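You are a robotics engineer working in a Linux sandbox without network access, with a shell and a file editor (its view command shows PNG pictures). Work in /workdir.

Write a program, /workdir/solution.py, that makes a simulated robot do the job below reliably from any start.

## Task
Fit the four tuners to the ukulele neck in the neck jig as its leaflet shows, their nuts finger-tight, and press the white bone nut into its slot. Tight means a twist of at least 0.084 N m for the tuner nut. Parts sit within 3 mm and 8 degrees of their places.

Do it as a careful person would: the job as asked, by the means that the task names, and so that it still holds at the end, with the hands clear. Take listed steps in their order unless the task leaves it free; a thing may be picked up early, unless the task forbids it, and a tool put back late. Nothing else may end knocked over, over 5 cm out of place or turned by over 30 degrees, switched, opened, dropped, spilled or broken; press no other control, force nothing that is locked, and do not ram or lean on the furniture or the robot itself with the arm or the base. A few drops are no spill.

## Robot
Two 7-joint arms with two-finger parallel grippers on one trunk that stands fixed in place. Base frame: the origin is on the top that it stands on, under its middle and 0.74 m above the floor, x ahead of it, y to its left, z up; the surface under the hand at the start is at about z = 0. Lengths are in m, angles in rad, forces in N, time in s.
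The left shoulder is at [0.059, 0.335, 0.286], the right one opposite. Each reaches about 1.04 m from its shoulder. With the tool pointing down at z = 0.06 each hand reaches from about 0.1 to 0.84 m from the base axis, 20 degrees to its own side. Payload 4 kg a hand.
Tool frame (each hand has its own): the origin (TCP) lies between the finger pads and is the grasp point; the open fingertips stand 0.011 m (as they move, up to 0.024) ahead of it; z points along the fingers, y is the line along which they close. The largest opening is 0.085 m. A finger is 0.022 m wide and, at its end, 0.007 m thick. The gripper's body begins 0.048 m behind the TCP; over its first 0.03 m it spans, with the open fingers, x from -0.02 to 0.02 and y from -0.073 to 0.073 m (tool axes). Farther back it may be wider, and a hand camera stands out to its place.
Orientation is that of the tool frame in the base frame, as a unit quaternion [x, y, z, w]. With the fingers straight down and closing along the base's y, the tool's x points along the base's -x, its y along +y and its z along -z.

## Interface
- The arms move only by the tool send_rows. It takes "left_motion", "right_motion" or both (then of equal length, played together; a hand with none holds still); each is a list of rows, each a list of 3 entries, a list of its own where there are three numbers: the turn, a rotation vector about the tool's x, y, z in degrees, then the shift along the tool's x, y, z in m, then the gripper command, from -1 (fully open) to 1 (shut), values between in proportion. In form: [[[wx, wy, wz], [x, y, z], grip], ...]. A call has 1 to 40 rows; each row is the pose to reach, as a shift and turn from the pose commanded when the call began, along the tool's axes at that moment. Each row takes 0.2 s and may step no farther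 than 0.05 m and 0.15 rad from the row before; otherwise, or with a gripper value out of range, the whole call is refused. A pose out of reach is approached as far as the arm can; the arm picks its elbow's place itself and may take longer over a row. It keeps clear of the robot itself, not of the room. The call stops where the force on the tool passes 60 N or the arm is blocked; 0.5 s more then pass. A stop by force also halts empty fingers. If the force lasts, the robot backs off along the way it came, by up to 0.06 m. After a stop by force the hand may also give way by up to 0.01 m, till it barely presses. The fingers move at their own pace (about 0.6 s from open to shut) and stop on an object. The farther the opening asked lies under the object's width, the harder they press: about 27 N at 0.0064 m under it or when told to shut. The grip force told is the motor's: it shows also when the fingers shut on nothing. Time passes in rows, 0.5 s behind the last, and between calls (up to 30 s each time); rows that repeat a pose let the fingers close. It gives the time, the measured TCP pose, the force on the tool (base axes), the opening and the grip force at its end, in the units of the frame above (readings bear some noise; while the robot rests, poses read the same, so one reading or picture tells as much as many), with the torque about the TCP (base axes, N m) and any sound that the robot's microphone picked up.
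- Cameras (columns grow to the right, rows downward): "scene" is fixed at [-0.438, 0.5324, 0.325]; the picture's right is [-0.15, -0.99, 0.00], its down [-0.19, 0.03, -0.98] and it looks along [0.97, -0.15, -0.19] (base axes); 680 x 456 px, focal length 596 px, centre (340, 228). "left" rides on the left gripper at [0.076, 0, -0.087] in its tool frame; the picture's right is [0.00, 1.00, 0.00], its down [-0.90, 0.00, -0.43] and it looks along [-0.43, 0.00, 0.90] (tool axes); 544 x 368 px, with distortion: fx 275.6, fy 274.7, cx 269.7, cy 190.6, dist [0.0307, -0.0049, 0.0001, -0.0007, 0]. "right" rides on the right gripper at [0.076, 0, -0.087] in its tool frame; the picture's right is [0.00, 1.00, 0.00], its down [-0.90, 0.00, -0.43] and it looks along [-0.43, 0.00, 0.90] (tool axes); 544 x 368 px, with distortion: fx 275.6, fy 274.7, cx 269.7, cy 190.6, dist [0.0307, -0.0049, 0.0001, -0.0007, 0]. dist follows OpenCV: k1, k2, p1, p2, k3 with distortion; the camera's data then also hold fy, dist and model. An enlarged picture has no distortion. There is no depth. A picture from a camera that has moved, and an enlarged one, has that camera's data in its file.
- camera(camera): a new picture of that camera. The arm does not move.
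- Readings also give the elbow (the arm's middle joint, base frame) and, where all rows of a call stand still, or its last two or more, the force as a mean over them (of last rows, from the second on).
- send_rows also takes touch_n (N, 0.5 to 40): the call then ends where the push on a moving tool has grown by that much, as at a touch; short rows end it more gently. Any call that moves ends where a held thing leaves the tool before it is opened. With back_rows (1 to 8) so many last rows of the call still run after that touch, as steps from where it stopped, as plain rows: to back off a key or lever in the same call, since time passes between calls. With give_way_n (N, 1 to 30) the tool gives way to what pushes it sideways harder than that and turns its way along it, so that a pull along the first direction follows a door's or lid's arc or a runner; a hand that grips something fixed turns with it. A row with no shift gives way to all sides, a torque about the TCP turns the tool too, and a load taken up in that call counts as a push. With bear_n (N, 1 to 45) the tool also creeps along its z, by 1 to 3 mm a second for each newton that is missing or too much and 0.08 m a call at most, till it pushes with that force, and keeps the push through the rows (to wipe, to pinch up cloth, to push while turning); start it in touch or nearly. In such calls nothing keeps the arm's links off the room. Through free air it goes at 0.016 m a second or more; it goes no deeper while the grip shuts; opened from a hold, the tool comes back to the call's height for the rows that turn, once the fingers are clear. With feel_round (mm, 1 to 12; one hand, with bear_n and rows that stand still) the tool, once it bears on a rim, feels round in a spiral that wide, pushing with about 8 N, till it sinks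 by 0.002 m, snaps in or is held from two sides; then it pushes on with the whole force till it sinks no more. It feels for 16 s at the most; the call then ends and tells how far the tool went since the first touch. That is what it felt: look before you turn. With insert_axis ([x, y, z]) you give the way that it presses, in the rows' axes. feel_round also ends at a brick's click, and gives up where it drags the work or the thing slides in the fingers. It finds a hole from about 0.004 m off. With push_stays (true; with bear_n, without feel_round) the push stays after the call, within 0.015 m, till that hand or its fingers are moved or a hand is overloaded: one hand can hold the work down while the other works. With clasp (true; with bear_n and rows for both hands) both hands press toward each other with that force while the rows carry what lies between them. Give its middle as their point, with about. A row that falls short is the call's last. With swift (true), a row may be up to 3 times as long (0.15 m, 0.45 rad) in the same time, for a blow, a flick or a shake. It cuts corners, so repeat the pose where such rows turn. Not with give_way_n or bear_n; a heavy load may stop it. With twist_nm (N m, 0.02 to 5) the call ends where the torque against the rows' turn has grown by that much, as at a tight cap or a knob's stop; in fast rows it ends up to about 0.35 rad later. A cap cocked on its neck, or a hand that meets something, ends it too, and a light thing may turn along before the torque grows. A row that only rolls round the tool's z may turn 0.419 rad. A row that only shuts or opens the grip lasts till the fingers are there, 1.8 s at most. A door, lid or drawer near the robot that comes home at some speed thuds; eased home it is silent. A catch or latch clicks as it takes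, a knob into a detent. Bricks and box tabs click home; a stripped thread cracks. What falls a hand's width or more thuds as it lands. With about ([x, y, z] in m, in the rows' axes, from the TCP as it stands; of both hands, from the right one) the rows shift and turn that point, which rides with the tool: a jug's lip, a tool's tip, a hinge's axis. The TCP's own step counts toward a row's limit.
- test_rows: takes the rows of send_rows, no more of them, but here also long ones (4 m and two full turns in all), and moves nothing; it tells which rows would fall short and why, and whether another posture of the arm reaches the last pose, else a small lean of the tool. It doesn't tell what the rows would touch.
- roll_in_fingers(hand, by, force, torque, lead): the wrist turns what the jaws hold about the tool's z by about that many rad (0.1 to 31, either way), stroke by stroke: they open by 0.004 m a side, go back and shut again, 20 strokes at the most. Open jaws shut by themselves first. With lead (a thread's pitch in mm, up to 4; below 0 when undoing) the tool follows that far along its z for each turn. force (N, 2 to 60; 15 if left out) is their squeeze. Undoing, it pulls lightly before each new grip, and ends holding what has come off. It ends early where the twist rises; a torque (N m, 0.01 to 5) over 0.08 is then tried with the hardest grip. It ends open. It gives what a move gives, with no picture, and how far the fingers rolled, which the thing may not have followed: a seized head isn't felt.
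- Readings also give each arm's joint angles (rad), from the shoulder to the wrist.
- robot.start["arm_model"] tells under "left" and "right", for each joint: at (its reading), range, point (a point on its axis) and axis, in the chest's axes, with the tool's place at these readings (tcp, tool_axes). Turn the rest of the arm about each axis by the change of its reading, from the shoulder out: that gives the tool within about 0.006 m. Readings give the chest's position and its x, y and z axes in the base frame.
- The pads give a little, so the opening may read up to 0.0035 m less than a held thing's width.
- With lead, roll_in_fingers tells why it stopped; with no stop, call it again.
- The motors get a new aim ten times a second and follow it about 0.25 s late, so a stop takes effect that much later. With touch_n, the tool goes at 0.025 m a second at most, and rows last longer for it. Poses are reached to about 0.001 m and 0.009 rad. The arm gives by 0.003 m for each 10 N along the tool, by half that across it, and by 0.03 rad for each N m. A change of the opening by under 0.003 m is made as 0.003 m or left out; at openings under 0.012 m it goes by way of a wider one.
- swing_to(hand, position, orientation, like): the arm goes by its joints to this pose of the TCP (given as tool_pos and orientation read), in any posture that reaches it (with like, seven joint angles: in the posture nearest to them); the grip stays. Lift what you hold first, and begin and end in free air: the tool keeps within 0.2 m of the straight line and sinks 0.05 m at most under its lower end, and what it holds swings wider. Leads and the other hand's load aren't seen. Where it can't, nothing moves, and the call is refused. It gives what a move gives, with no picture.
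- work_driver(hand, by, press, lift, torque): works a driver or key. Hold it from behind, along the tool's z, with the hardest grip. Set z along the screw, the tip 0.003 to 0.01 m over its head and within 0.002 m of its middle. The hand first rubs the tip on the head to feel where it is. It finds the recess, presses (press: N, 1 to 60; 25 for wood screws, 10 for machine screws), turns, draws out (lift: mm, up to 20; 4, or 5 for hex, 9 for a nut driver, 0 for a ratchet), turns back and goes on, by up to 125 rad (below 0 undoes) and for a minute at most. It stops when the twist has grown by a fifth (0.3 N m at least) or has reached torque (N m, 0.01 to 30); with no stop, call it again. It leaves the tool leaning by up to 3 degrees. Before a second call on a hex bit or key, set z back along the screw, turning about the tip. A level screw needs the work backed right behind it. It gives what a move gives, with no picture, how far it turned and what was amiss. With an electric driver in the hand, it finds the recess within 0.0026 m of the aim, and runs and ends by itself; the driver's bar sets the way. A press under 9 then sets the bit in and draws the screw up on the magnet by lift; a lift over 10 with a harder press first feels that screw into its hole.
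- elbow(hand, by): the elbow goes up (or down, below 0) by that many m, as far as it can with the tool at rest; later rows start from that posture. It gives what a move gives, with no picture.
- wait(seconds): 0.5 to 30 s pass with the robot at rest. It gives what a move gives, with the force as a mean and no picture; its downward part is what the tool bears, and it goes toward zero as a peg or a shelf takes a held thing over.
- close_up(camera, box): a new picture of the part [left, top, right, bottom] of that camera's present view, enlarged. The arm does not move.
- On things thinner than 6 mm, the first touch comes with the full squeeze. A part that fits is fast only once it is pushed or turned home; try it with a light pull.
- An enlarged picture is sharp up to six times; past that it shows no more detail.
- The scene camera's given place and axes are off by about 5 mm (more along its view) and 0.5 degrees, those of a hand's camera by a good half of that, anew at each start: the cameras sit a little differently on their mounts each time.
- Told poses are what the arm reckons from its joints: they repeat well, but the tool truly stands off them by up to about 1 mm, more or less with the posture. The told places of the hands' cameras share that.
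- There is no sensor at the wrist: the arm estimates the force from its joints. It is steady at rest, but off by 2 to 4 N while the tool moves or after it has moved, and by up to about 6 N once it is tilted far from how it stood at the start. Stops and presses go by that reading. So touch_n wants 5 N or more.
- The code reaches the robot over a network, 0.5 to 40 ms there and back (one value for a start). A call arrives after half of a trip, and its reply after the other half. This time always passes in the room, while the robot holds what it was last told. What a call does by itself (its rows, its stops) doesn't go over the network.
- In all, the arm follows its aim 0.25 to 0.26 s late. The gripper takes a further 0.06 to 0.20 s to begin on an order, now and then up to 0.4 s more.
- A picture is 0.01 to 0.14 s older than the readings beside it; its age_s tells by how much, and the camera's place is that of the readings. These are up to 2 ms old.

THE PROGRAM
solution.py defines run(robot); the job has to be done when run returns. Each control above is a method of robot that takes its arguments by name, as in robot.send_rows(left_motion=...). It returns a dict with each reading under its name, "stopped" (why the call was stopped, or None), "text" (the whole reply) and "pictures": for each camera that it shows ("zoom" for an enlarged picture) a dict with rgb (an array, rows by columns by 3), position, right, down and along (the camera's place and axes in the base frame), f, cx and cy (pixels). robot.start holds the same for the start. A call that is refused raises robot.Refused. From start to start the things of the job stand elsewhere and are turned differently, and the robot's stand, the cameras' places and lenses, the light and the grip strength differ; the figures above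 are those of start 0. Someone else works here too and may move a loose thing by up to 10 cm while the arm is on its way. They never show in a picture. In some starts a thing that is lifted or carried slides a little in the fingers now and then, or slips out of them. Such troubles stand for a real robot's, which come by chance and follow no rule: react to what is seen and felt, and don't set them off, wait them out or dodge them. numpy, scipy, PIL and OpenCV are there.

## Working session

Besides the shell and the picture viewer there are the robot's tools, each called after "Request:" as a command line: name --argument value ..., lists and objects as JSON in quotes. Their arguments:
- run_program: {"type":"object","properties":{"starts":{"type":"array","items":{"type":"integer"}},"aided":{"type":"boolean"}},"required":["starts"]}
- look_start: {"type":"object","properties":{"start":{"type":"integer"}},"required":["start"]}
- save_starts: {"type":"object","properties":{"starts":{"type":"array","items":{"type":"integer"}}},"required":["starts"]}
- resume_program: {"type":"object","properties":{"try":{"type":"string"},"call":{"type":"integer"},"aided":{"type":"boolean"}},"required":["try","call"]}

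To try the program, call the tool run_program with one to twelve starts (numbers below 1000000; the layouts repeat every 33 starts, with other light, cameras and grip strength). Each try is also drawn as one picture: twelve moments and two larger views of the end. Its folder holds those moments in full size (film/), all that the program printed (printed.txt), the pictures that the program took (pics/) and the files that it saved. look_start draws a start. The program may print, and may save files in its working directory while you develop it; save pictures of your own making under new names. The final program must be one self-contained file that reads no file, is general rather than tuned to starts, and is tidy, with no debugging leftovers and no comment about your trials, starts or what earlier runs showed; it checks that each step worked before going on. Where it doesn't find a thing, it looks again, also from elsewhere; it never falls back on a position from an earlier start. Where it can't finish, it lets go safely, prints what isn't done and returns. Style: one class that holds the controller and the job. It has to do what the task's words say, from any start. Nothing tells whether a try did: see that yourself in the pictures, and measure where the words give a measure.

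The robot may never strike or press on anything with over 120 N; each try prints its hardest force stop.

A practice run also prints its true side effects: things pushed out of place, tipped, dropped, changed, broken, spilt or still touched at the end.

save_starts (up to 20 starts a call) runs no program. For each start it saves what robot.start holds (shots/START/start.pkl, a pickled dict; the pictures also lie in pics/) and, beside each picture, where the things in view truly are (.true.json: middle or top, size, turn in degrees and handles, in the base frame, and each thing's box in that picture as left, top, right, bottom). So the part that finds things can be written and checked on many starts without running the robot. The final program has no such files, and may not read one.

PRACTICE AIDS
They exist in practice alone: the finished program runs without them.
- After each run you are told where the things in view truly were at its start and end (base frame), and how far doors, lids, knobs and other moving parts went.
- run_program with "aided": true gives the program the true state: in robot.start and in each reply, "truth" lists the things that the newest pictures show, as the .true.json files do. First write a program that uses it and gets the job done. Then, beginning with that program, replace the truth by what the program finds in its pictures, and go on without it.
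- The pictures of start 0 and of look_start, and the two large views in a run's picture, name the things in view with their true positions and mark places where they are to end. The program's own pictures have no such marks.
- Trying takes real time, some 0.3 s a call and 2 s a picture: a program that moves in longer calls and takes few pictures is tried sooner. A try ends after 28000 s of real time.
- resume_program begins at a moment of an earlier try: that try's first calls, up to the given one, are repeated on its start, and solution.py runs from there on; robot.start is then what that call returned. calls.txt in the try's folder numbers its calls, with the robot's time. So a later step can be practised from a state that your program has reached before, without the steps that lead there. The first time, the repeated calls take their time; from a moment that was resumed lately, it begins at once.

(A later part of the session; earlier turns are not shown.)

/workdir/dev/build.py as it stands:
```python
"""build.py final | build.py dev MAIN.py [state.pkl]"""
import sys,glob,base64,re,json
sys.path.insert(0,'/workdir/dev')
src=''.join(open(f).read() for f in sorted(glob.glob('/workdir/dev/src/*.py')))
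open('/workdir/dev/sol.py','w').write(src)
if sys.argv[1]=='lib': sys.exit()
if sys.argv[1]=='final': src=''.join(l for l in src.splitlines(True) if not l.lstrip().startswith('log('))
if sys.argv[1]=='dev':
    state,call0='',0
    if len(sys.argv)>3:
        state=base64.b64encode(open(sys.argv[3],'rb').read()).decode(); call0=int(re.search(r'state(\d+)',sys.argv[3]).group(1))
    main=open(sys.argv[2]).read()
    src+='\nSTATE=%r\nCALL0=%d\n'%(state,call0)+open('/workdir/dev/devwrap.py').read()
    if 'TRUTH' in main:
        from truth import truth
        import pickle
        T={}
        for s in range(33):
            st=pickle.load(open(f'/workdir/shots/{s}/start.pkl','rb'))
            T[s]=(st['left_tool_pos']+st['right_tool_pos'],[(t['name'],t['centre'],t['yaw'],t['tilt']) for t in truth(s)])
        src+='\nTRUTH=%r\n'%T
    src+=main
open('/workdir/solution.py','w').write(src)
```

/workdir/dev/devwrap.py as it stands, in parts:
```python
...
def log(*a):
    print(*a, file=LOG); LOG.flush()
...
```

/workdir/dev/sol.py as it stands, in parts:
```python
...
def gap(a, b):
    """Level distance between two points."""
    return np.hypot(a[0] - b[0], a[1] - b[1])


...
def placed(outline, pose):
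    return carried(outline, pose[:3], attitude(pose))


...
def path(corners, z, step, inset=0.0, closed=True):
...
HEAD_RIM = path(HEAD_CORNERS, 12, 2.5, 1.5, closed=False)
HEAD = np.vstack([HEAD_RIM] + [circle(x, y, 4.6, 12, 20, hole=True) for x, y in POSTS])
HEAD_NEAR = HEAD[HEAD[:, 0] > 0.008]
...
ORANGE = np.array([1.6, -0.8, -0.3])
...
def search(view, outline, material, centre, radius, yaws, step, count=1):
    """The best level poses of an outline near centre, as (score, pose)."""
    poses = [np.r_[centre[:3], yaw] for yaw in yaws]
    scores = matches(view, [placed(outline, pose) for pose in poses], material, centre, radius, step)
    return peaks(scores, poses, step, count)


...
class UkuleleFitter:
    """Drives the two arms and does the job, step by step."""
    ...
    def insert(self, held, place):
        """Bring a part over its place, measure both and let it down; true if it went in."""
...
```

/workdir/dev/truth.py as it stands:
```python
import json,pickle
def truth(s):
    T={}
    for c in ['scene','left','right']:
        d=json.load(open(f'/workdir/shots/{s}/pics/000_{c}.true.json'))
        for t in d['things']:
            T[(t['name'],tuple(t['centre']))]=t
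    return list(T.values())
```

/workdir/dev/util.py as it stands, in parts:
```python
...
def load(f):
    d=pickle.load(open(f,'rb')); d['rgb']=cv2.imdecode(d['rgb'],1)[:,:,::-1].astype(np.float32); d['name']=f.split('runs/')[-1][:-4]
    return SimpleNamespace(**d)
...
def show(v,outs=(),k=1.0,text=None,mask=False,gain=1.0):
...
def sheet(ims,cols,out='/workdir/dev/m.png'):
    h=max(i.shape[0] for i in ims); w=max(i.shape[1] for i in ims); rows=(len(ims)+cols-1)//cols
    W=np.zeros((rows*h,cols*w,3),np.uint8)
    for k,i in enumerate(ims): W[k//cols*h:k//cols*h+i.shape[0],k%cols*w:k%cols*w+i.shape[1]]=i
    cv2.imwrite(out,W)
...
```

```bash
cd /workdir; sed -n 296,322p runs/034_start45/log.txt | cut -c1-200; for s in 46 54 41 35 37 40 47 48 49 55 58 65 59 60; do [ -d runs/034_start$s ] && { echo == $s; grep -A14 "EV drop neck hover" runs/034_start$s/log.txt | grep -E "^shows|EV" | head -2; }; done; cat dev/pv.py | head -20
```

```text
#190 t486.9 send_ l n16 {'touch_n': 7.0} p[0.4013, 0.1745, 0.027] F[1.0, 1.2, -0.5] T[-0.24, -0.06, 0.06] w0.0520 f0 q[0.4, 0.64, -0.03, 2.09, 0.04, 0.42, 0.92] 
#191 t488.5 send_ l n1  p[0.4017, 0.1741, 0.027] F[0.4, 1.5, 1.4] T w0.0367 f33 q[0.4, 0.64, -0.03, 2.09, 0.04, 0.42, 0.92] 
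#192 t490.0 send_ l n5  p[0.4019, 0.174, 0.0925] F[1.8, 0.5, -1.8] T w0.0367 f33 q[0.38, 0.48, -0.05, 2.04, 0.04, 0.62, 0.93] 
grasped True
#193 t490.7 send_ l n1  p[0.4012, 0.1744, 0.0997] F[2.1, 0.6, -2.0] T w0.0367 f33 q[0.38, 0.47, -0.06, 2.04, 0.04, 0.64, 0.93] 
#194 t492.7 send_ l n7  p[0.2705, 0.1353, 0.0993] F[1.9, 1.1, -2.4] T w0.0367 f34 q[0.67, 0.33, -0.09, 2.31, 0.07, 0.5, 0.75] 
#195 t493.4 send_ l n1  p[0.2709, 0.1349, 0.0864] F[1.9, 0.6, -1.3] T w0.0367 f33 q[0.67, 0.37, -0.09, 2.32, 0.08, 0.46, 0.74] 
   truth {'name': 'ukulele neck', 'centre': [0.27, 0.162, 0.07], 'yaw': -90.0, 'tilt': 0, 'foot_top_z': [0.059, 0.081]} rel tcp [-27.0535   0.9     16.4766]
#196 picture v0196_insert
held neck 0.95 [-0.6403 -0.0365  0.0421  0.3353 -6.4179 -2.873 ]
EV drop neck hover 95 0 87
#197 t494.9 send_ l n4  p[0.2709, 0.135, 0.0866] F[2.1, 0.3, 0.3] T w0.0440 f0 q[0.67, 0.37, -0.09, 2.32, 0.08, 0.46, 0.75] 
#198 t495.7 send_ l n1  p[0.2709, 0.1349, 0.0866] F[2.1, 0.3, 0.3] T w0.0440 f0 q[0.67, 0.37, -0.09, 2.32, 0.08, 0.46, 0.75] 
#199 t496.8 send_ l n1  p[0.2708, 0.135, 0.0866] F[2.1, 0.2, 0.3] T w0.0000 f26 q[0.67, 0.37, -0.09, 2.32, 0.08, 0.46, 0.74] 
mark 1.0 [0.2335 0.0045 0.1057 0.1025]
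#200 t497.5 send_ l n1  p[0.271, 0.1351, 0.0848] F[2.3, 0.5, 0.2] T w0.0000 f26 q[0.66, 0.37, -0.09, 2.33, 0.07, 0.43, 0.76] 
#201 t498.8 send_ l n1  p[0.2712, 0.1349, 0.0849] F[2.3, 0.5, 0.2] T w0.0517 f0 q[0.66, 0.37, -0.1, 2.33, 0.07, 0.43, 0.76] 
#202 t499.5 send_ l n1  p[0.271, 0.135, 0.0922] F[1.8, -0.1, -1.1] T w0.0517 f0 q[0.65, 0.35, -0.1, 2.32, 0.06, 0.46, 0.76] 
   truth {'name': 'ukulele neck', 'centre': [0.271, 0.161, 0.034], 'yaw': -91.0, 'tilt': 0, 'foot_top_z': [0.024, 0.045]} rel tcp [-26.5752   0.172   57.9394]
#203 picture v0203_shows
shows 0.4 0.6
PUT BACK neck
#204 t500.4 send_ l n1  p[0.2709, 0.135, 0.0919] F[1.8, -0.1, -1.2] T w0.0517 f0 q[0.65, 0.35, -0.1, 2.32, 0.06, 0.46, 0.76] 
#205 t501.5 send_ l n3  p[0.2713, 0.135, 0.1704] F[1.5, 0.6, -0.5] T w0.0852 f0 q[0.61, 0.15, -0.14, 2.2, 0.02, 0.78, 0.8] 
   truth {'name': 'ukulele neck', 'centre': [0.271, 0.161, 0.034], 'yaw': -91.0, 'tilt': 0, 'foot_top_z': [0.024, 0.045]} rel tcp [-27.5435   0.9951 136.0934]
#206 picture v0206_look_round
LOOKED ROUND bo:0.89(0.135,0.020,0) nu:0.98(0.041,-0.178,0) nu:0.92(0.112,-0.174,0) nu:0.94(0.402,-0.057,0) nu:0.95(0.508,-0.219,0) wa:1.00(0.352,-0.171,12) wa:1.00(0.353,-0.128,12) wa:1.00(0.350,-0.0
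== 46
EV drop neck hover 95 0 87
shows 0.41 0.8
== 54
EV drop neck hover 95 0 87
shows 0.41 0.8
== 41
== 59
EV drop neck hover 95 0 87
shows 0.39 0.6
== 60
EV drop neck hover 95 0 87
shows 0.44 1.1
"""pv.py cols scale run:call ... : pinpoint pictures with the measured outline, and the following grasp"""
import sys; sys.path.insert(0,'/workdir/dev')
from util import *
ims=[]
for a in sys.argv[3:]:
    r,n=a.split(':'); d=glob.glob('/workdir/runs/'+r.replace('.','_start'))[0]; f=glob.glob(d+'/v%04d_*'%int(n))[0]; v=load(f)
    L=open(d+'/log.txt').read().split('\n'); i=[k for k,l in enumerate(L) if l.startswith('#%d picture'%int(n))][0]; outs=[]; txt=a
    for l in L[i+1:i+22]:
        if l.startswith('pinpoint') and not outs:
            name=re.match(r'pinpoint (.*?) (True|False)',l).group(1); pose=np.array(re.findall(r'\[([^]]*)\]',l)[-1].split(),float)
            part=FALLEN[name] if l.endswith('True') and name in FALLEN else KINDS[name]; outs.append(placed(part.outline,pose)); txt+=' z%.0f'%(pose[2]*1000)+(' NO' if ' False [' in l else '')
        elif l.startswith('forms'): txt+=l[5:]
        elif l.startswith('grasp ') and len(outs)==1:
            p=np.array(re.findall(r'\[([^]]*)\]',l)[0].split(),float); gz=p[2]
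        elif 'touch_n' in l and 'gz' in globals(): txt+=' short%.0f'%(1000*(float(re.search(r'p\[[^,]*, [^,]*, ([^]]*)\]',l).group(1))-gz)); del gz
        elif re.search(r' f[2-4]\d',l) and 'w=' not in txt: txt+=' w='+re.search(r'w0.0(\d+)',l).group(1)
        elif 'picture' in l and outs: break
    ims.append(show(v,outs,k=float(sys.argv[2]),text=txt))
sheet(ims,int(sys.argv[1]))
```

```bash
cd /workdir; sed -n 1,235p dev/src/a_vision.py
```

```text
"""Fit four tuners, their washers and nuts, and the bone nut to a ukulele neck.

Parts are found by matching their outlines in the pictures of the hand cameras.
Each camera is calibrated on the jig, and every part is measured again in the
fingers, right above its place, before it is put in.
"""
import itertools
from types import SimpleNamespace

import cv2
import numpy as np
from scipy import ndimage, optimize
from scipy.spatial.transform import Rotation

MM = 0.001
UP = np.array([0.0, 0.0, 1.0])
HANDS = ("left", "right")


# ---------------------------------------------------------------- geometry

def turn(vector):
    return Rotation.from_rotvec(vector).as_matrix()


def turn_of(matrix):
    return Rotation.from_matrix(matrix).as_rotvec()


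def wrap(angle, period=2 * np.pi):
    return (angle + period / 2) % period - period / 2


def heading(angle):
    return np.array([np.cos(angle), np.sin(angle), 0.0])


def bearing(vector):
    return np.arctan2(vector[1], vector[0])


def gap(a, b):
    """Level distance between two points."""
    return np.hypot(a[0] - b[0], a[1] - b[1])


def encloses(outline, point, margin=0.0):
    """Whether a point is, seen from above, within an outline or less than margin outside it."""
    return cv2.pointPolygonTest(outline[:, :2].astype(np.float32), tuple(point[:2].tolist()), True) > -margin


def tilt_of(axes):
    """The angle between the third of these axes and the vertical."""
    return np.arccos(min(1.0, abs(axes[2, 2])))


def tool_down(yaw, lean=0.0):
    """Fingers down and the camera looking toward yaw; they lean that way by lean."""
    return turn(UP * yaw) @ turn([0, -lean, 0]) @ np.diag([-1.0, 1.0, -1.0])


def upright(axes):
    """The same yaw of the tool with its fingers straight down."""
    return tool_down(bearing(axes[:, 1]) - np.pi / 2)


def fingertip(width):
    """How far the fingertips stand ahead of the TCP at this opening."""
    return np.sqrt(0.05715 ** 2 - (width / 2 - 0.006) ** 2) - 0.03295


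def attitude(pose):
    """A pose is x, y, z, yaw and perhaps two tilts about the base's x and y."""
    level = turn(UP * pose[3])
    return turn([pose[4], pose[5], 0]) @ level if len(pose) > 4 else level


def spot(pose, *local_mm):
    """A point of a thing, given in mm in its own frame."""
    return pose[:3] + attitude(pose) @ np.array(local_mm) * MM


def carried(outline, position, axes):
    return np.hstack([outline[:, :3] @ axes.T + position, outline[:, 3:] @ axes.T])


def placed(outline, pose):
    return carried(outline, pose[:3], attitude(pose))


# An outline has a point and a tangent in each row; its thing lies to the left.

def path(corners, z, step, inset=0.0, closed=True):
    corners = np.array(corners, float)
    rows = []
    for a, b in list(zip(corners, np.roll(corners, -1, 0)))[:None if closed else -1]:
        length = np.linalg.norm(b - a)
        along = (b - a) / length
        for s in np.linspace(inset, length - inset, max(2, round(length / step))):
            rows.append([*(a + s * along) * MM, z * MM, *along, 0])
    return np.array(rows)


def box(x, y, length, width, z, step, inset=0.0, hole=False):
    corners = [(x + i * length / 2, y + j * width / 2)
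               for i, j in ((-1, -1), (1, -1), (1, 1), (-1, 1))]
    return path(corners[::-1] if hole else corners, z, step, inset)


def circle(x, y, radius, z, count, hole=False):
    a = np.arange(count) * 2 * np.pi / count
    sense = -1 if hole else 1
    return np.stack([(x + radius * np.cos(a)) * MM, (y + radius * np.sin(a)) * MM,
                     np.full(count, z * MM), -sense * np.sin(a), sense * np.cos(a), 0 * a], 1)


# ---------------------------------------------------------------- the kit
# Sizes in mm. Each thing's origin is on its underside. The jig and the neck
# have theirs amid the four posts, with x toward the heel.

POSTS = [(-24, -20), (-24, 20), (24, -20), (24, 20)]
JIG_CORNERS = [(69, 39), (69, 63), (-69, 63), (-69, -63), (69, -63), (69, -39), (320, -39), (320, 39)]
JIG = np.vstack([path(JIG_CORNERS, 12, 6, 3)] + [box(x, y, 23, 21, 15, 6, 3, hole=True) for x, y in POSTS])
JIG_RIM = np.vstack([path([(69, 50), (69, 63), (0, 63)], 12, 1, 1.5, closed=False),
                     path([(0, -63), (69, -63), (69, -50)], 12, 1, 1.5, closed=False)])
PLATE = np.vstack([box(0, 0, 88, 72, 15, 2.5, 2)]
                  + [box(x, y, 23, 21, 15, 2.5, 3, hole=True) for x, y in POSTS])
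HEAD_CORNERS = [(66, 18), (48, 33), (-52, 37), (-60.5, 18), (-66, 0),
                (-60.5, -18), (-52, -37), (48, -33), (66, -18)]
HEAD_RIM = path(HEAD_CORNERS, 12, 2.5, 1.5, closed=False)
HEAD = np.vstack([HEAD_RIM] + [circle(x, y, 4.6, 12, 20, hole=True) for x, y in POSTS])
HEAD_NEAR = HEAD[HEAD[:, 0] > 0.008]
LIP = path([(66, -18), (66, 18)], 20, 0.5, 1.5, closed=False)
RACK = box(0, 0, 160, 36, 6, 3, 2)
BUTTON = box(27.6, 0, 13.6, 16.9, 5.6, 1, 2.5)
TUNER = np.vstack([box(0, 0, 19.4, 21, 10, 1.5, 2), BUTTON[::2],
                   path([(12, -1.7), (20, -1.7)], 6, 1.5, closed=False),
                   path([(20, 1.7), (12, 1.7)], 6, 1.5, closed=False)])
TUNER_ENDS = np.vstack([box(0, 0, 19.4, 21, 10, 0.7, 2), BUTTON])
TUNER_ENDS = TUNER_ENDS[(np.abs(TUNER_ENDS[:, 1]) > 0.004) & (np.abs(TUNER_ENDS[:, 1]) < 0.01)]
POST_TOP = circle(0, 0, 3, 41.3, 36)
POST_FACE = circle(0, 0, 2.25, 42, 36)
NUT_CORNERS = [7.5 * heading(a)[:2] for a in np.radians(np.arange(0, 360, 60))]
NUT_RIM = path(NUT_CORNERS, 6, 1, 0.8)
NUT = np.vstack([NUT_RIM, circle(0, 0, 4.22, 6, 26, hole=True)])
WASHER_RIM = circle(0, 0, 7.9, 1.5, 48)
WASHER = np.vstack([circle(0, 0, 7.85, 1.8, 48), circle(0, 0, 4.35, 1.8, 26, hole=True)])
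BONE = np.vstack([box(0, 0, 5.8, 35.8, 10, 1.2, 0.8),
                  path([(2.9, 17.9), (-2.9, 17.9)], 10, 0.4, 0.8, closed=False),
                  path([(-2.9, -17.9), (2.9, -17.9)], 10, 0.4, 0.8, closed=False)])
GROOVES = np.array([-13.5, -4.5, 4.5, 13.5])

# Parts that have fallen over have their underside at x = 0 and their top toward x.
TUNER_LYING = np.vstack([box(5, 0, 10, 20, 20.7, 1, 1),
                         path([(14, -3.6), (33, -3.6), (34, -2.6), (41, -2.6),
                               (41, 2.6), (34, 2.6), (33, 3.6), (14, 3.6)], 11, 1.2, closed=False)])
NUT_ON_EDGE = box(3, 0, 6, 7.4, 13, 0.6, 0.7)
BONE_ON_SIDE = np.vstack([box(5, 0, 10, 35.8, 5.8, 1.2, 0.8),
                          path([(10, 17.9), (0, 17.9)], 5.8, 0.6, 0.8, closed=False),
                          path([(0, -17.9), (10, -17.9)], 5.8, 0.6, 0.8, closed=False)])

# The level faces that a loose part may lie on.
JIG_TOPS = [path(JIG_CORNERS, 12, 3), box(0, 0, 88, 72, 15, 3)]
NECK_TOPS = [path(HEAD_CORNERS, 12, 3), path([(66, -18), (310, -23), (310, 23), (66, 18)], 20, 3)]
RACK_TOPS = [box(0, 0, 160, 36, 6, 3)] + [box(x, 0, 6, 24, 14, 1.5) for x in (-60, -20, 20, 60)]

# Weights of red, green and blue that make a material stand out from the rest.
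PALE = np.array([-0.7, 0.0, 1.0])
PINE = np.array([0.0, 1.0, -0.3])
PLY = np.array([0.0, 0.0, 1.0])
ORANGE = np.array([1.6, -0.8, -0.3])
BRASS = np.array([0.0, 1.0, -1.0])
BRASS_OR_GLARE = np.array([BRASS, [0.0, 0.4, 0.0]]).T


def changed(record, **fields):
    return SimpleNamespace(**{**vars(record), **fields})


def kind(name, outline, material, period, score, width, hold, turns, in_hand=None, play=0, side=0):
    """How to know a part and how to take it.

    It looks the same every period degrees, and is sure from this score on. It is
    width wide between the pads, the fingertips come to its point hold, and the
    hand may be turned against it by any of turns. The camera then sees in_hand of
    it, and it may sit off by play: mm along the tool's axes, then mrad about them.
    So much of its side looks just like its top.
    """
    return SimpleNamespace(name=name, outline=outline, material=material, period=np.radians(period), score=score,
                           width=width * MM, hold=np.array(hold) * MM, turns=np.radians(turns), ready=True,
                           fallen=False, in_hand=in_hand, play=np.array(play) * MM + 1e-6, side=side * MM)


def fallen(name, outline, period, score, width, hold):
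    """How to know a part that has fallen over, and how to take it to stand it up."""
    return changed(kind(name, outline, PALE, period, score, width, hold, (180,)), ready=False, fallen=True)


def aside(form, width, hold, turns):
    """A hold that serves only to take a part that lies in this form out of a narrow place."""
    return changed(form, form=form, width=width * MM, hold=np.array(hold) * MM, turns=np.radians(turns),
                   ready=False, fallen=False)


KINDS = {part.name: part for part in (
    kind("tuner", TUNER, PALE, 360, 0.62, 22, (0, 0, 4), (0, 180), TUNER_ENDS, (2, 0, 0.1, 0, 2, 0)),
    kind("neck", HEAD, ORANGE, 360, 0.62, 36, (95, 0, 4), (0,), HEAD_NEAR, (2, 0.2, 0.2, 2, 20, 20)),
    kind("washer", WASHER, BRASS_OR_GLARE, 10, 0.5, 16, (0, 0, 0), range(0, 360, 6), WASHER,
         (2, 0.1, 0.3, 5, 30, 0), side=1.6),
    kind("nut", NUT, PALE, 60, 0.8, 13, (0, 0, 1), range(0, 360, 60), NUT, (2, 0.1, 0, 0, 0, 0)),
    kind("bone nut", BONE, PALE, 180, 0.84, 6, (0, 0, 5), (90, 270), BONE, (2, 0, 0, 0, 0, 0), side=9.7))}
FALLEN = {part.name: part for part in (
    fallen("tuner", TUNER_LYING, 360, 0.7, 8, (31, 0, 0.7)),
    fallen("nut", NUT_ON_EDGE, 180, 0.84, 14, (11, 0, 1)),
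    fallen("bone nut", BONE_ON_SIDE, 180, 0.87, 36, (12, 0, 0.7)))}
UPSIDE_DOWN = fallen("bone nut", BONE, 180, 1, 36, (8, 0, 3))
ASIDE = [aside(KINDS["tuner"], 8, (0, 0, 22), range(0, 360, 30)),
         aside(FALLEN["tuner"], 10, (5, 0, 16), (90, 270)),
         aside(FALLEN["tuner"], 20, (1, 0, 14), (0, 180)),
         aside(FALLEN["nut"], 6, (3, 0, 6), (90, 270)),
         *(aside(form, width, (x, y, z), (90, 270)) for y in (0, 7, -7, 14, -14) for form, width, x, z in
           ((KINDS["bone nut"], 6, 0, 5), (UPSIDE_DOWN, 6, 0, 5), (FALLEN["bone nut"], 10, 5, 0.7)))]


def fitting(z, hover, field, marks, mark_z, material, entry, slack, rim):
    """How to put a part in, with lengths in mm.

    It is let down to the height z on the jig. When it hovers so high over that, a
    picture of field (x and z from its seat, and radius) shows it and one of the marks,
    whose origin is at mark_z. The last entry of the way down is gone by touch, and
    the part is in if no more than slack of it is left. It then shows the outline rim.
    """
    return SimpleNamespace(z=z, hover=hover * MM, field=np.array(field) * MM, marks=marks, mark_z=mark_z,
                           material=material, entry=entry * MM, slack=slack * MM, rim=rim)
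```

```bash
cd /workdir; sed -n 235,400p dev/src/a_vision.py; cat dev/util.py | head -40
```

```text
FITTINGS = {
    "tuner": fitting(12, 16, (0, 20, 48), [PLATE], 0, PLY, 7, 2.3, TUNER),
    "neck": fitting(24, 36, (40, 36, 40), [JIG_RIM], 0, PINE, 34, 26, HEAD_RIM),
    "washer": fitting(36, 44, (0, 32, 26), [POST_TOP, POST_FACE], 12, PALE, 22, 2, WASHER_RIM),
    "nut": fitting(45, 35, (0, 23, 24), [POST_TOP, POST_FACE], 12, PALE, 13, 2.5, NUT_RIM),
    "bone nut": fitting(41, 12, (0, 7, 36), [LIP], 24, ORANGE, 7, 2.4, BONE)}
STEPS = ([("tuner", post) for post in POSTS] + [("neck", (0, 0))]
         + [(name, post) for name in ("washer", "nut") for post in POSTS] + [("bone nut", (73, 0))])
HEAD_TOP = 36           # heights on the jig, in mm
WASHER_TOP = 38
BONE_TOP = 50
PITCH = 1.25            # of the tuners' thread
THREAD = 7              # the way of a nut from where it takes to the washer
TWIST = 0.13            # N m, to be safely over finger-tight


# ---------------------------------------------------------------- vision

FRAME = np.array([544, 368])        # size of a hand camera's picture
FOCUS = 275.0                       # and its focal length, roughly
CONTRAST = 0.025                    # an edge counts in full if it is well over this steep


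def camera_axes(picture):
    return np.array([picture["right"], picture["down"], picture["along"]]).T


def mounted(view, mount):
    """The view with its camera at this place and with these axes in the tool's frame."""
    view.eye, view.axes = view.tcp + view.tool @ mount[0], view.tool @ mount[1]
    return view


def project(view, points):
    c = (points - view.eye) @ view.axes
    return view.centre + view.f * c[..., :2] / np.maximum(c[..., 2:], 1e-3)


def unproject(view, pixels, z):
    flat = (np.asarray(pixels, float) - view.centre) / view.f
    ray = np.concatenate([flat, np.ones_like(flat[..., :1])], -1) @ view.axes.T
    return view.eye + ray * (z - view.eye[2]) / np.minimum(ray[..., 2:], -1e-3)


def visible(view, points):
    """Which points are in the picture and not behind a finger."""
    pixels = project(view, points)
    seen = np.all((pixels > 2) & (pixels < np.array(view.size) - 3), -1)
    eye = (view.eye - view.tcp) @ view.tool
    ray = (points - view.eye) @ view.tool + 1e-9
    inner, tip = view.width / 2, fingertip(view.width)
    for x, y0, y1, z0, z1 in ((0.012, inner + 0.0008, inner + 0.009, tip - 0.04, tip + 0.001),
                              (0.009, inner + 0.007, inner + 0.022, tip - 0.04, tip - 0.004),
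                              (0.02, min(inner, 0.012 + inner / 2), inner + 0.06, -0.07, tip - 0.03)):
        for side in (-1, 1):
            a = (np.array([-x, side * y0, z0]) - eye) / ray
            b = (np.array([x, side * y1, z1]) - eye) / ray
            enter, leave = np.minimum(a, b).max(-1), np.maximum(a, b).min(-1)
            seen &= (enter > leave) | (enter > 1)
    return seen


def from_above(view, centre, z, half, step):
    """The log colours of a level square as seen from straight above."""
    ticks = np.arange(-half, half + 1) * step
    x, y = np.meshgrid(centre[0] + ticks, centre[1] + ticks)
    points = np.stack([x, y, np.full_like(x, z)], -1)
    pixels = project(view, points).astype(np.float32)
    shrink = step * view.f / np.linalg.norm(points[half, half] - view.eye)
    smooth = cv2.GaussianBlur(view.rgb, (0, 0), max(0.5, 0.4 * shrink))
    colours = cv2.remap(smooth, pixels[..., 0], pixels[..., 1], cv2.INTER_LINEAR,
                        borderMode=cv2.BORDER_REPLICATE)
    return np.log(colours + 10), points, visible(view, points)


def matches(view, outlines, material, centre, radius, step):
    """How well each outline fits the picture for each level shift of it; 1 is a full score."""
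    level = np.median(outlines[0][:, 2])
    shapes = []
    for edges in outlines:
        ends = np.array([edges[:, :3], edges[:, :3] + 1e-4 * edges[:, 3:]])
        flat, ahead = (unproject(view, project(view, ends), level) if radius < 0.1 else ends)[..., :2]
        tangents = (ahead - flat) / (np.linalg.norm(ahead - flat, axis=1, keepdims=True) + 1e-12)
        shapes.append((np.rint((flat - centre[:2]) / step).astype(int), tangents))
    arm = max(np.abs(cells).max() for cells, _ in shapes)
    span = int(np.ceil(radius / step))
    colours, _, seen = from_above(view, centre, level, span + arm, step)
    scores = np.full((len(shapes), 2 * span + 1, 2 * span + 1), -1.0, np.float32)
    for weights in material.reshape(3, -1).T:
        shade = (colours @ weights).astype(np.float32)
        slope = np.stack([ndimage.gaussian_filter(shade, 1.0, order=o) for o in ((0, 1), (1, 0))], -1)
        slope /= np.sqrt(np.sum(slope ** 2, -1, keepdims=True) + CONTRAST ** 2)
        slope *= ndimage.binary_erosion(seen)[..., None]
        for score, (cells, tangents) in zip(scores, shapes):
            (x0, y0), (x1, y1) = cells.min(0), cells.max(0)
            stencil = np.zeros((y1 - y0 + 1, x1 - x0 + 1, 2), np.float32)
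            np.add.at(stencil, (cells[:, 1] - y0, cells[:, 0] - x0), tangents[:, ::-1] * [-1, 1])
            part = np.ascontiguousarray(slope[arm + y0:arm + y1 + 2 * span + 1, arm + x0:arm + x1 + 2 * span + 1])
            np.maximum(score, cv2.matchTemplate(part, stencil, cv2.TM_CCORR) / len(cells), out=score)
    return scores


def peaks(scores, poses, step, count=1):
    """The best of these matches, each as its score and its pose moved to where it fits."""
    best, found = scores.max(0), []
    for _ in range(count):
        _, score, _, (i, j) = cv2.minMaxLoc(best)
        pose = poses[scores[:, j, i].argmax()].copy()
        pose[:2] += (np.array([i, j]) - len(best) // 2) * step
        found.append((score, pose))
        cv2.circle(best, (i, j), int(0.012 / step), -1.0, -1)
    return found


def search(view, outline, material, centre, radius, yaws, step, count=1):
    """The best level poses of an outline near centre, as (score, pose)."""
    poses = [np.r_[centre[:3], yaw] for yaw in yaws]
    scores = matches(view, [placed(outline, pose) for pose in poses], material, centre, radius, step)
    return peaks(scores, poses, step, count)


def tint(rgb, material):
    return np.median(np.log(rgb + 10) @ material)


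def specks(view, centre, radius, material, contrast, most):
    """Rough poses of the things near centre that stand out by their colour and are at most so wide."""
    step = 0.0007
    colours, points, seen = from_above(view, centre, centre[2], int(radius / step), step)
    usual = tint(view.rgb[::4, ::4], material)
    labels, _ = ndimage.label(ndimage.binary_fill_holes(seen & (colours @ material > usual + contrast)))
    spots = [points[labels == k] for k in 1 + np.flatnonzero(np.bincount(labels.ravel())[1:] > 100)]
    return [np.r_[s.mean(0), 0] for s in spots if np.ptp(s, axis=0).max() < most]


def washers(view, centre, radius):
    """Washers are known by their colour or, in glare and beside other brass, as rings that aren't grey."""
    found = [(1.0, pose) for pose in specks(view, centre, radius, BRASS, 0.6, 0.024)]
    for score, pose in search(view, WASHER, BRASS_OR_GLARE, centre, radius, [0], 0.0008, 6):
        ring = project(view, placed(circle(0, 0, 5.6, 2, 12), pose)[:, :3]).astype(np.float32)[None]
        colours = cv2.remap(view.rgb, ring, None, cv2.INTER_LINEAR)
        if score > 0.78 and tint(colours, BRASS) > tint(view.rgb[::4, ::4], BRASS) - 0.05:
            found.append((score, pose))
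    return found


def sightings(view, part, centre, radius, yaws):
    """Where a picture may show a part that lies at the level of centre, as (score, pose)."""
    if part.name == "washer":
        return washers(view, centre, radius)
    if part is FALLEN["nut"]:
        # Only its small top flat shows, which on wood can't be told from a screw's head.
        found = specks(view, centre + 0.012 * UP, radius, PALE, 0.25, 0.013) if centre[2] < 0.001 else []
        return [(part.score + 0.01, pose * [1, 1, 0, 1]) for pose in found]
    return search(view, part.outline, PALE, centre, radius, yaws, 0.0012, 6)


def grooved(view, pose, x, z):
    """Whether the strings' grooves cross the line along a bone nut through its point x, z."""
    def shade(shifts):
        points = np.array([[spot(pose, x, y + shift, z) for y in GROOVES] for shift in shifts])
        return ndimage.map_coordinates(view.rgb.sum(2), project(view, points).T[::-1], order=1)

    return np.median(shade(np.linspace(-1, 1, 9)).min(1) / shade([-2, 2]).min(1)) < 0.86
import sys,pickle,glob,os,time,re
sys.path.insert(0,'/workdir/dev')
os.system('python3 /workdir/dev/build.py lib')
from sol import *
from truth import truth
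np.set_printoptions(suppress=True,linewidth=200,precision=4)
def load(f):
    d=pickle.load(open(f,'rb')); d['rgb']=cv2.imdecode(d['rgb'],1)[:,:,::-1].astype(np.float32); d['name']=f.split('runs/')[-1][:-4]
    return SimpleNamespace(**d)
def state(f):
    u=UkuleleFitter.__new__(UkuleleFitter); u.__dict__.update(pickle.load(open(f,'rb')))
    for t,(n,p) in zip(u.fitted,STEPS): t.__dict__.setdefault('place',p)
    for t in u.known+u.fitted: t.part=KINDS[t.name] if t.__dict__.get('part',KINDS[t.name]).ready else FALLEN[t.name]
    return u
def fresh(s):
    return UkuleleFitter(SimpleNamespace(start=pickle.load(open(f'/workdir/shots/{s}/start.pkl','rb'))))
def show(v,outs=(),k=1.0,text=None,mask=False,gain=1.0):
    im=cv2.resize(np.clip(v.rgb*gain,0,255).astype(np.uint8)[:,:,::-1],None,fx=k,fy=k,interpolation=cv2.INTER_CUBIC if k>=1 else cv2.INTER_AREA)
    if mask:
        u,w=np.meshgrid(np.arange(4,v.size[0]-4,5),np.arange(4,v.size[1]-4,5)); px=np.stack([u,w],-1)
        for p in px[~visible(v,unproject(v,px,0.))]: cv2.circle(im,(int(p[0]*k),int(p[1]*k)),0,(0,0,255),-1)
    for n,E in enumerate(outs):
        for p in project(v,E[:,:3]):
            if np.all(np.abs(p)<1e4): cv2.circle(im,tuple(np.round((p+0.5)*k-0.5).astype(int).tolist()),0 if k<1.3 else 1,[(0,255,0),(255,255,0),(255,0,255),(0,0,255)][n%4],-1)
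    cv2.putText(im,text if text is not None else getattr(v,'name',''),(3,13),0,0.42,(0,255,255),1)
    return im
def sheet(ims,cols,out='/workdir/dev/m.png'):
    h=max(i.shape[0] for i in ims); w=max(i.shape[1] for i in ims); rows=(len(ims)+cols-1)//cols
    W=np.zeros((rows*h,cols*w,3),np.uint8)
    for k,i in enumerate(ims): W[k//cols*h:k//cols*h+i.shape[0],k%cols*w:k%cols*w+i.shape[1]]=i
    cv2.imwrite(out,W)
if __name__=='__main__':
    sheet([show(load(f),k=float(sys.argv[2])) for f in sys.argv[3:]],int(sys.argv[1]))
```

```bash
cd /workdir; cat > /tmp/t2.py <<'EOF'
import sys; sys.path.insert(0,'/workdir/dev')
from util import *
ims=[]
for s,st in ((45,185),(46,None),(54,None),(59,None),(60,None)):
    d=f'/workdir/runs/034_start{s}'
    L=open(d+'/log.txt').read().split('\n'); i=[k for k,l in enumerate(L) if 'EV drop neck hover' in l][0]
    n=[int(re.match(r'#(\d+)',l).group(1)) for l in L[i:] if 'picture' in l and 'shows' in l][0]
    v=load(glob.glob(d+'/v%04d_*'%n)[0])
    sts=sorted(glob.glob(d+'/state*.pkl')); f=[x for x in sts if int(x[-8:-4])<n][-1]
    u=UkuleleFitter.__new__(UkuleleFitter); u.__dict__.update(pickle.load(open(f,'rb')))
    seat=u.seat('neck',(0,0),v.hand)
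    out=[]
    for name,o in (('HEAD_RIM',HEAD_RIM),('HEAD',HEAD),('HEAD_NEAR',HEAD_NEAR),('RIMNEAR',HEAD_RIM[HEAD_RIM[:,0]>0.008])):
        sc,p=search(v,o,ORANGE,seat,0.008,[seat[3]],0.0004)[0]; out.append('%s %.2f %.1f'%(name,sc,gap(p,seat)*1000))
    print(s,out)
    ims.append(show(v,[placed(HEAD,seat)],k=0.8))
sheet(ims[:4],2)
EOF
python3 /tmp/t2.py
```

```text
45 ['HEAD_RIM 0.40 0.6', 'HEAD 0.36 0.9', 'HEAD_NEAR 0.78 0.9', 'RIMNEAR 0.94 0.9']
46 ['HEAD_RIM 0.41 0.8', 'HEAD 0.37 0.4', 'HEAD_NEAR 0.80 0.4', 'RIMNEAR 0.94 0.4']
54 ['HEAD_RIM 0.41 0.8', 'HEAD 0.37 0.8', 'HEAD_NEAR 0.79 0.8', 'RIMNEAR 0.95 0.8']
59 ['HEAD_RIM 0.39 0.6', 'HEAD 0.39 0.6', 'HEAD_NEAR 0.87 0.6', 'RIMNEAR 0.94 0.6']
60 ['HEAD_RIM 0.44 1.1', 'HEAD 0.41 1.1', 'HEAD_NEAR 0.84 1.1', 'RIMNEAR 0.95 1.1']
```

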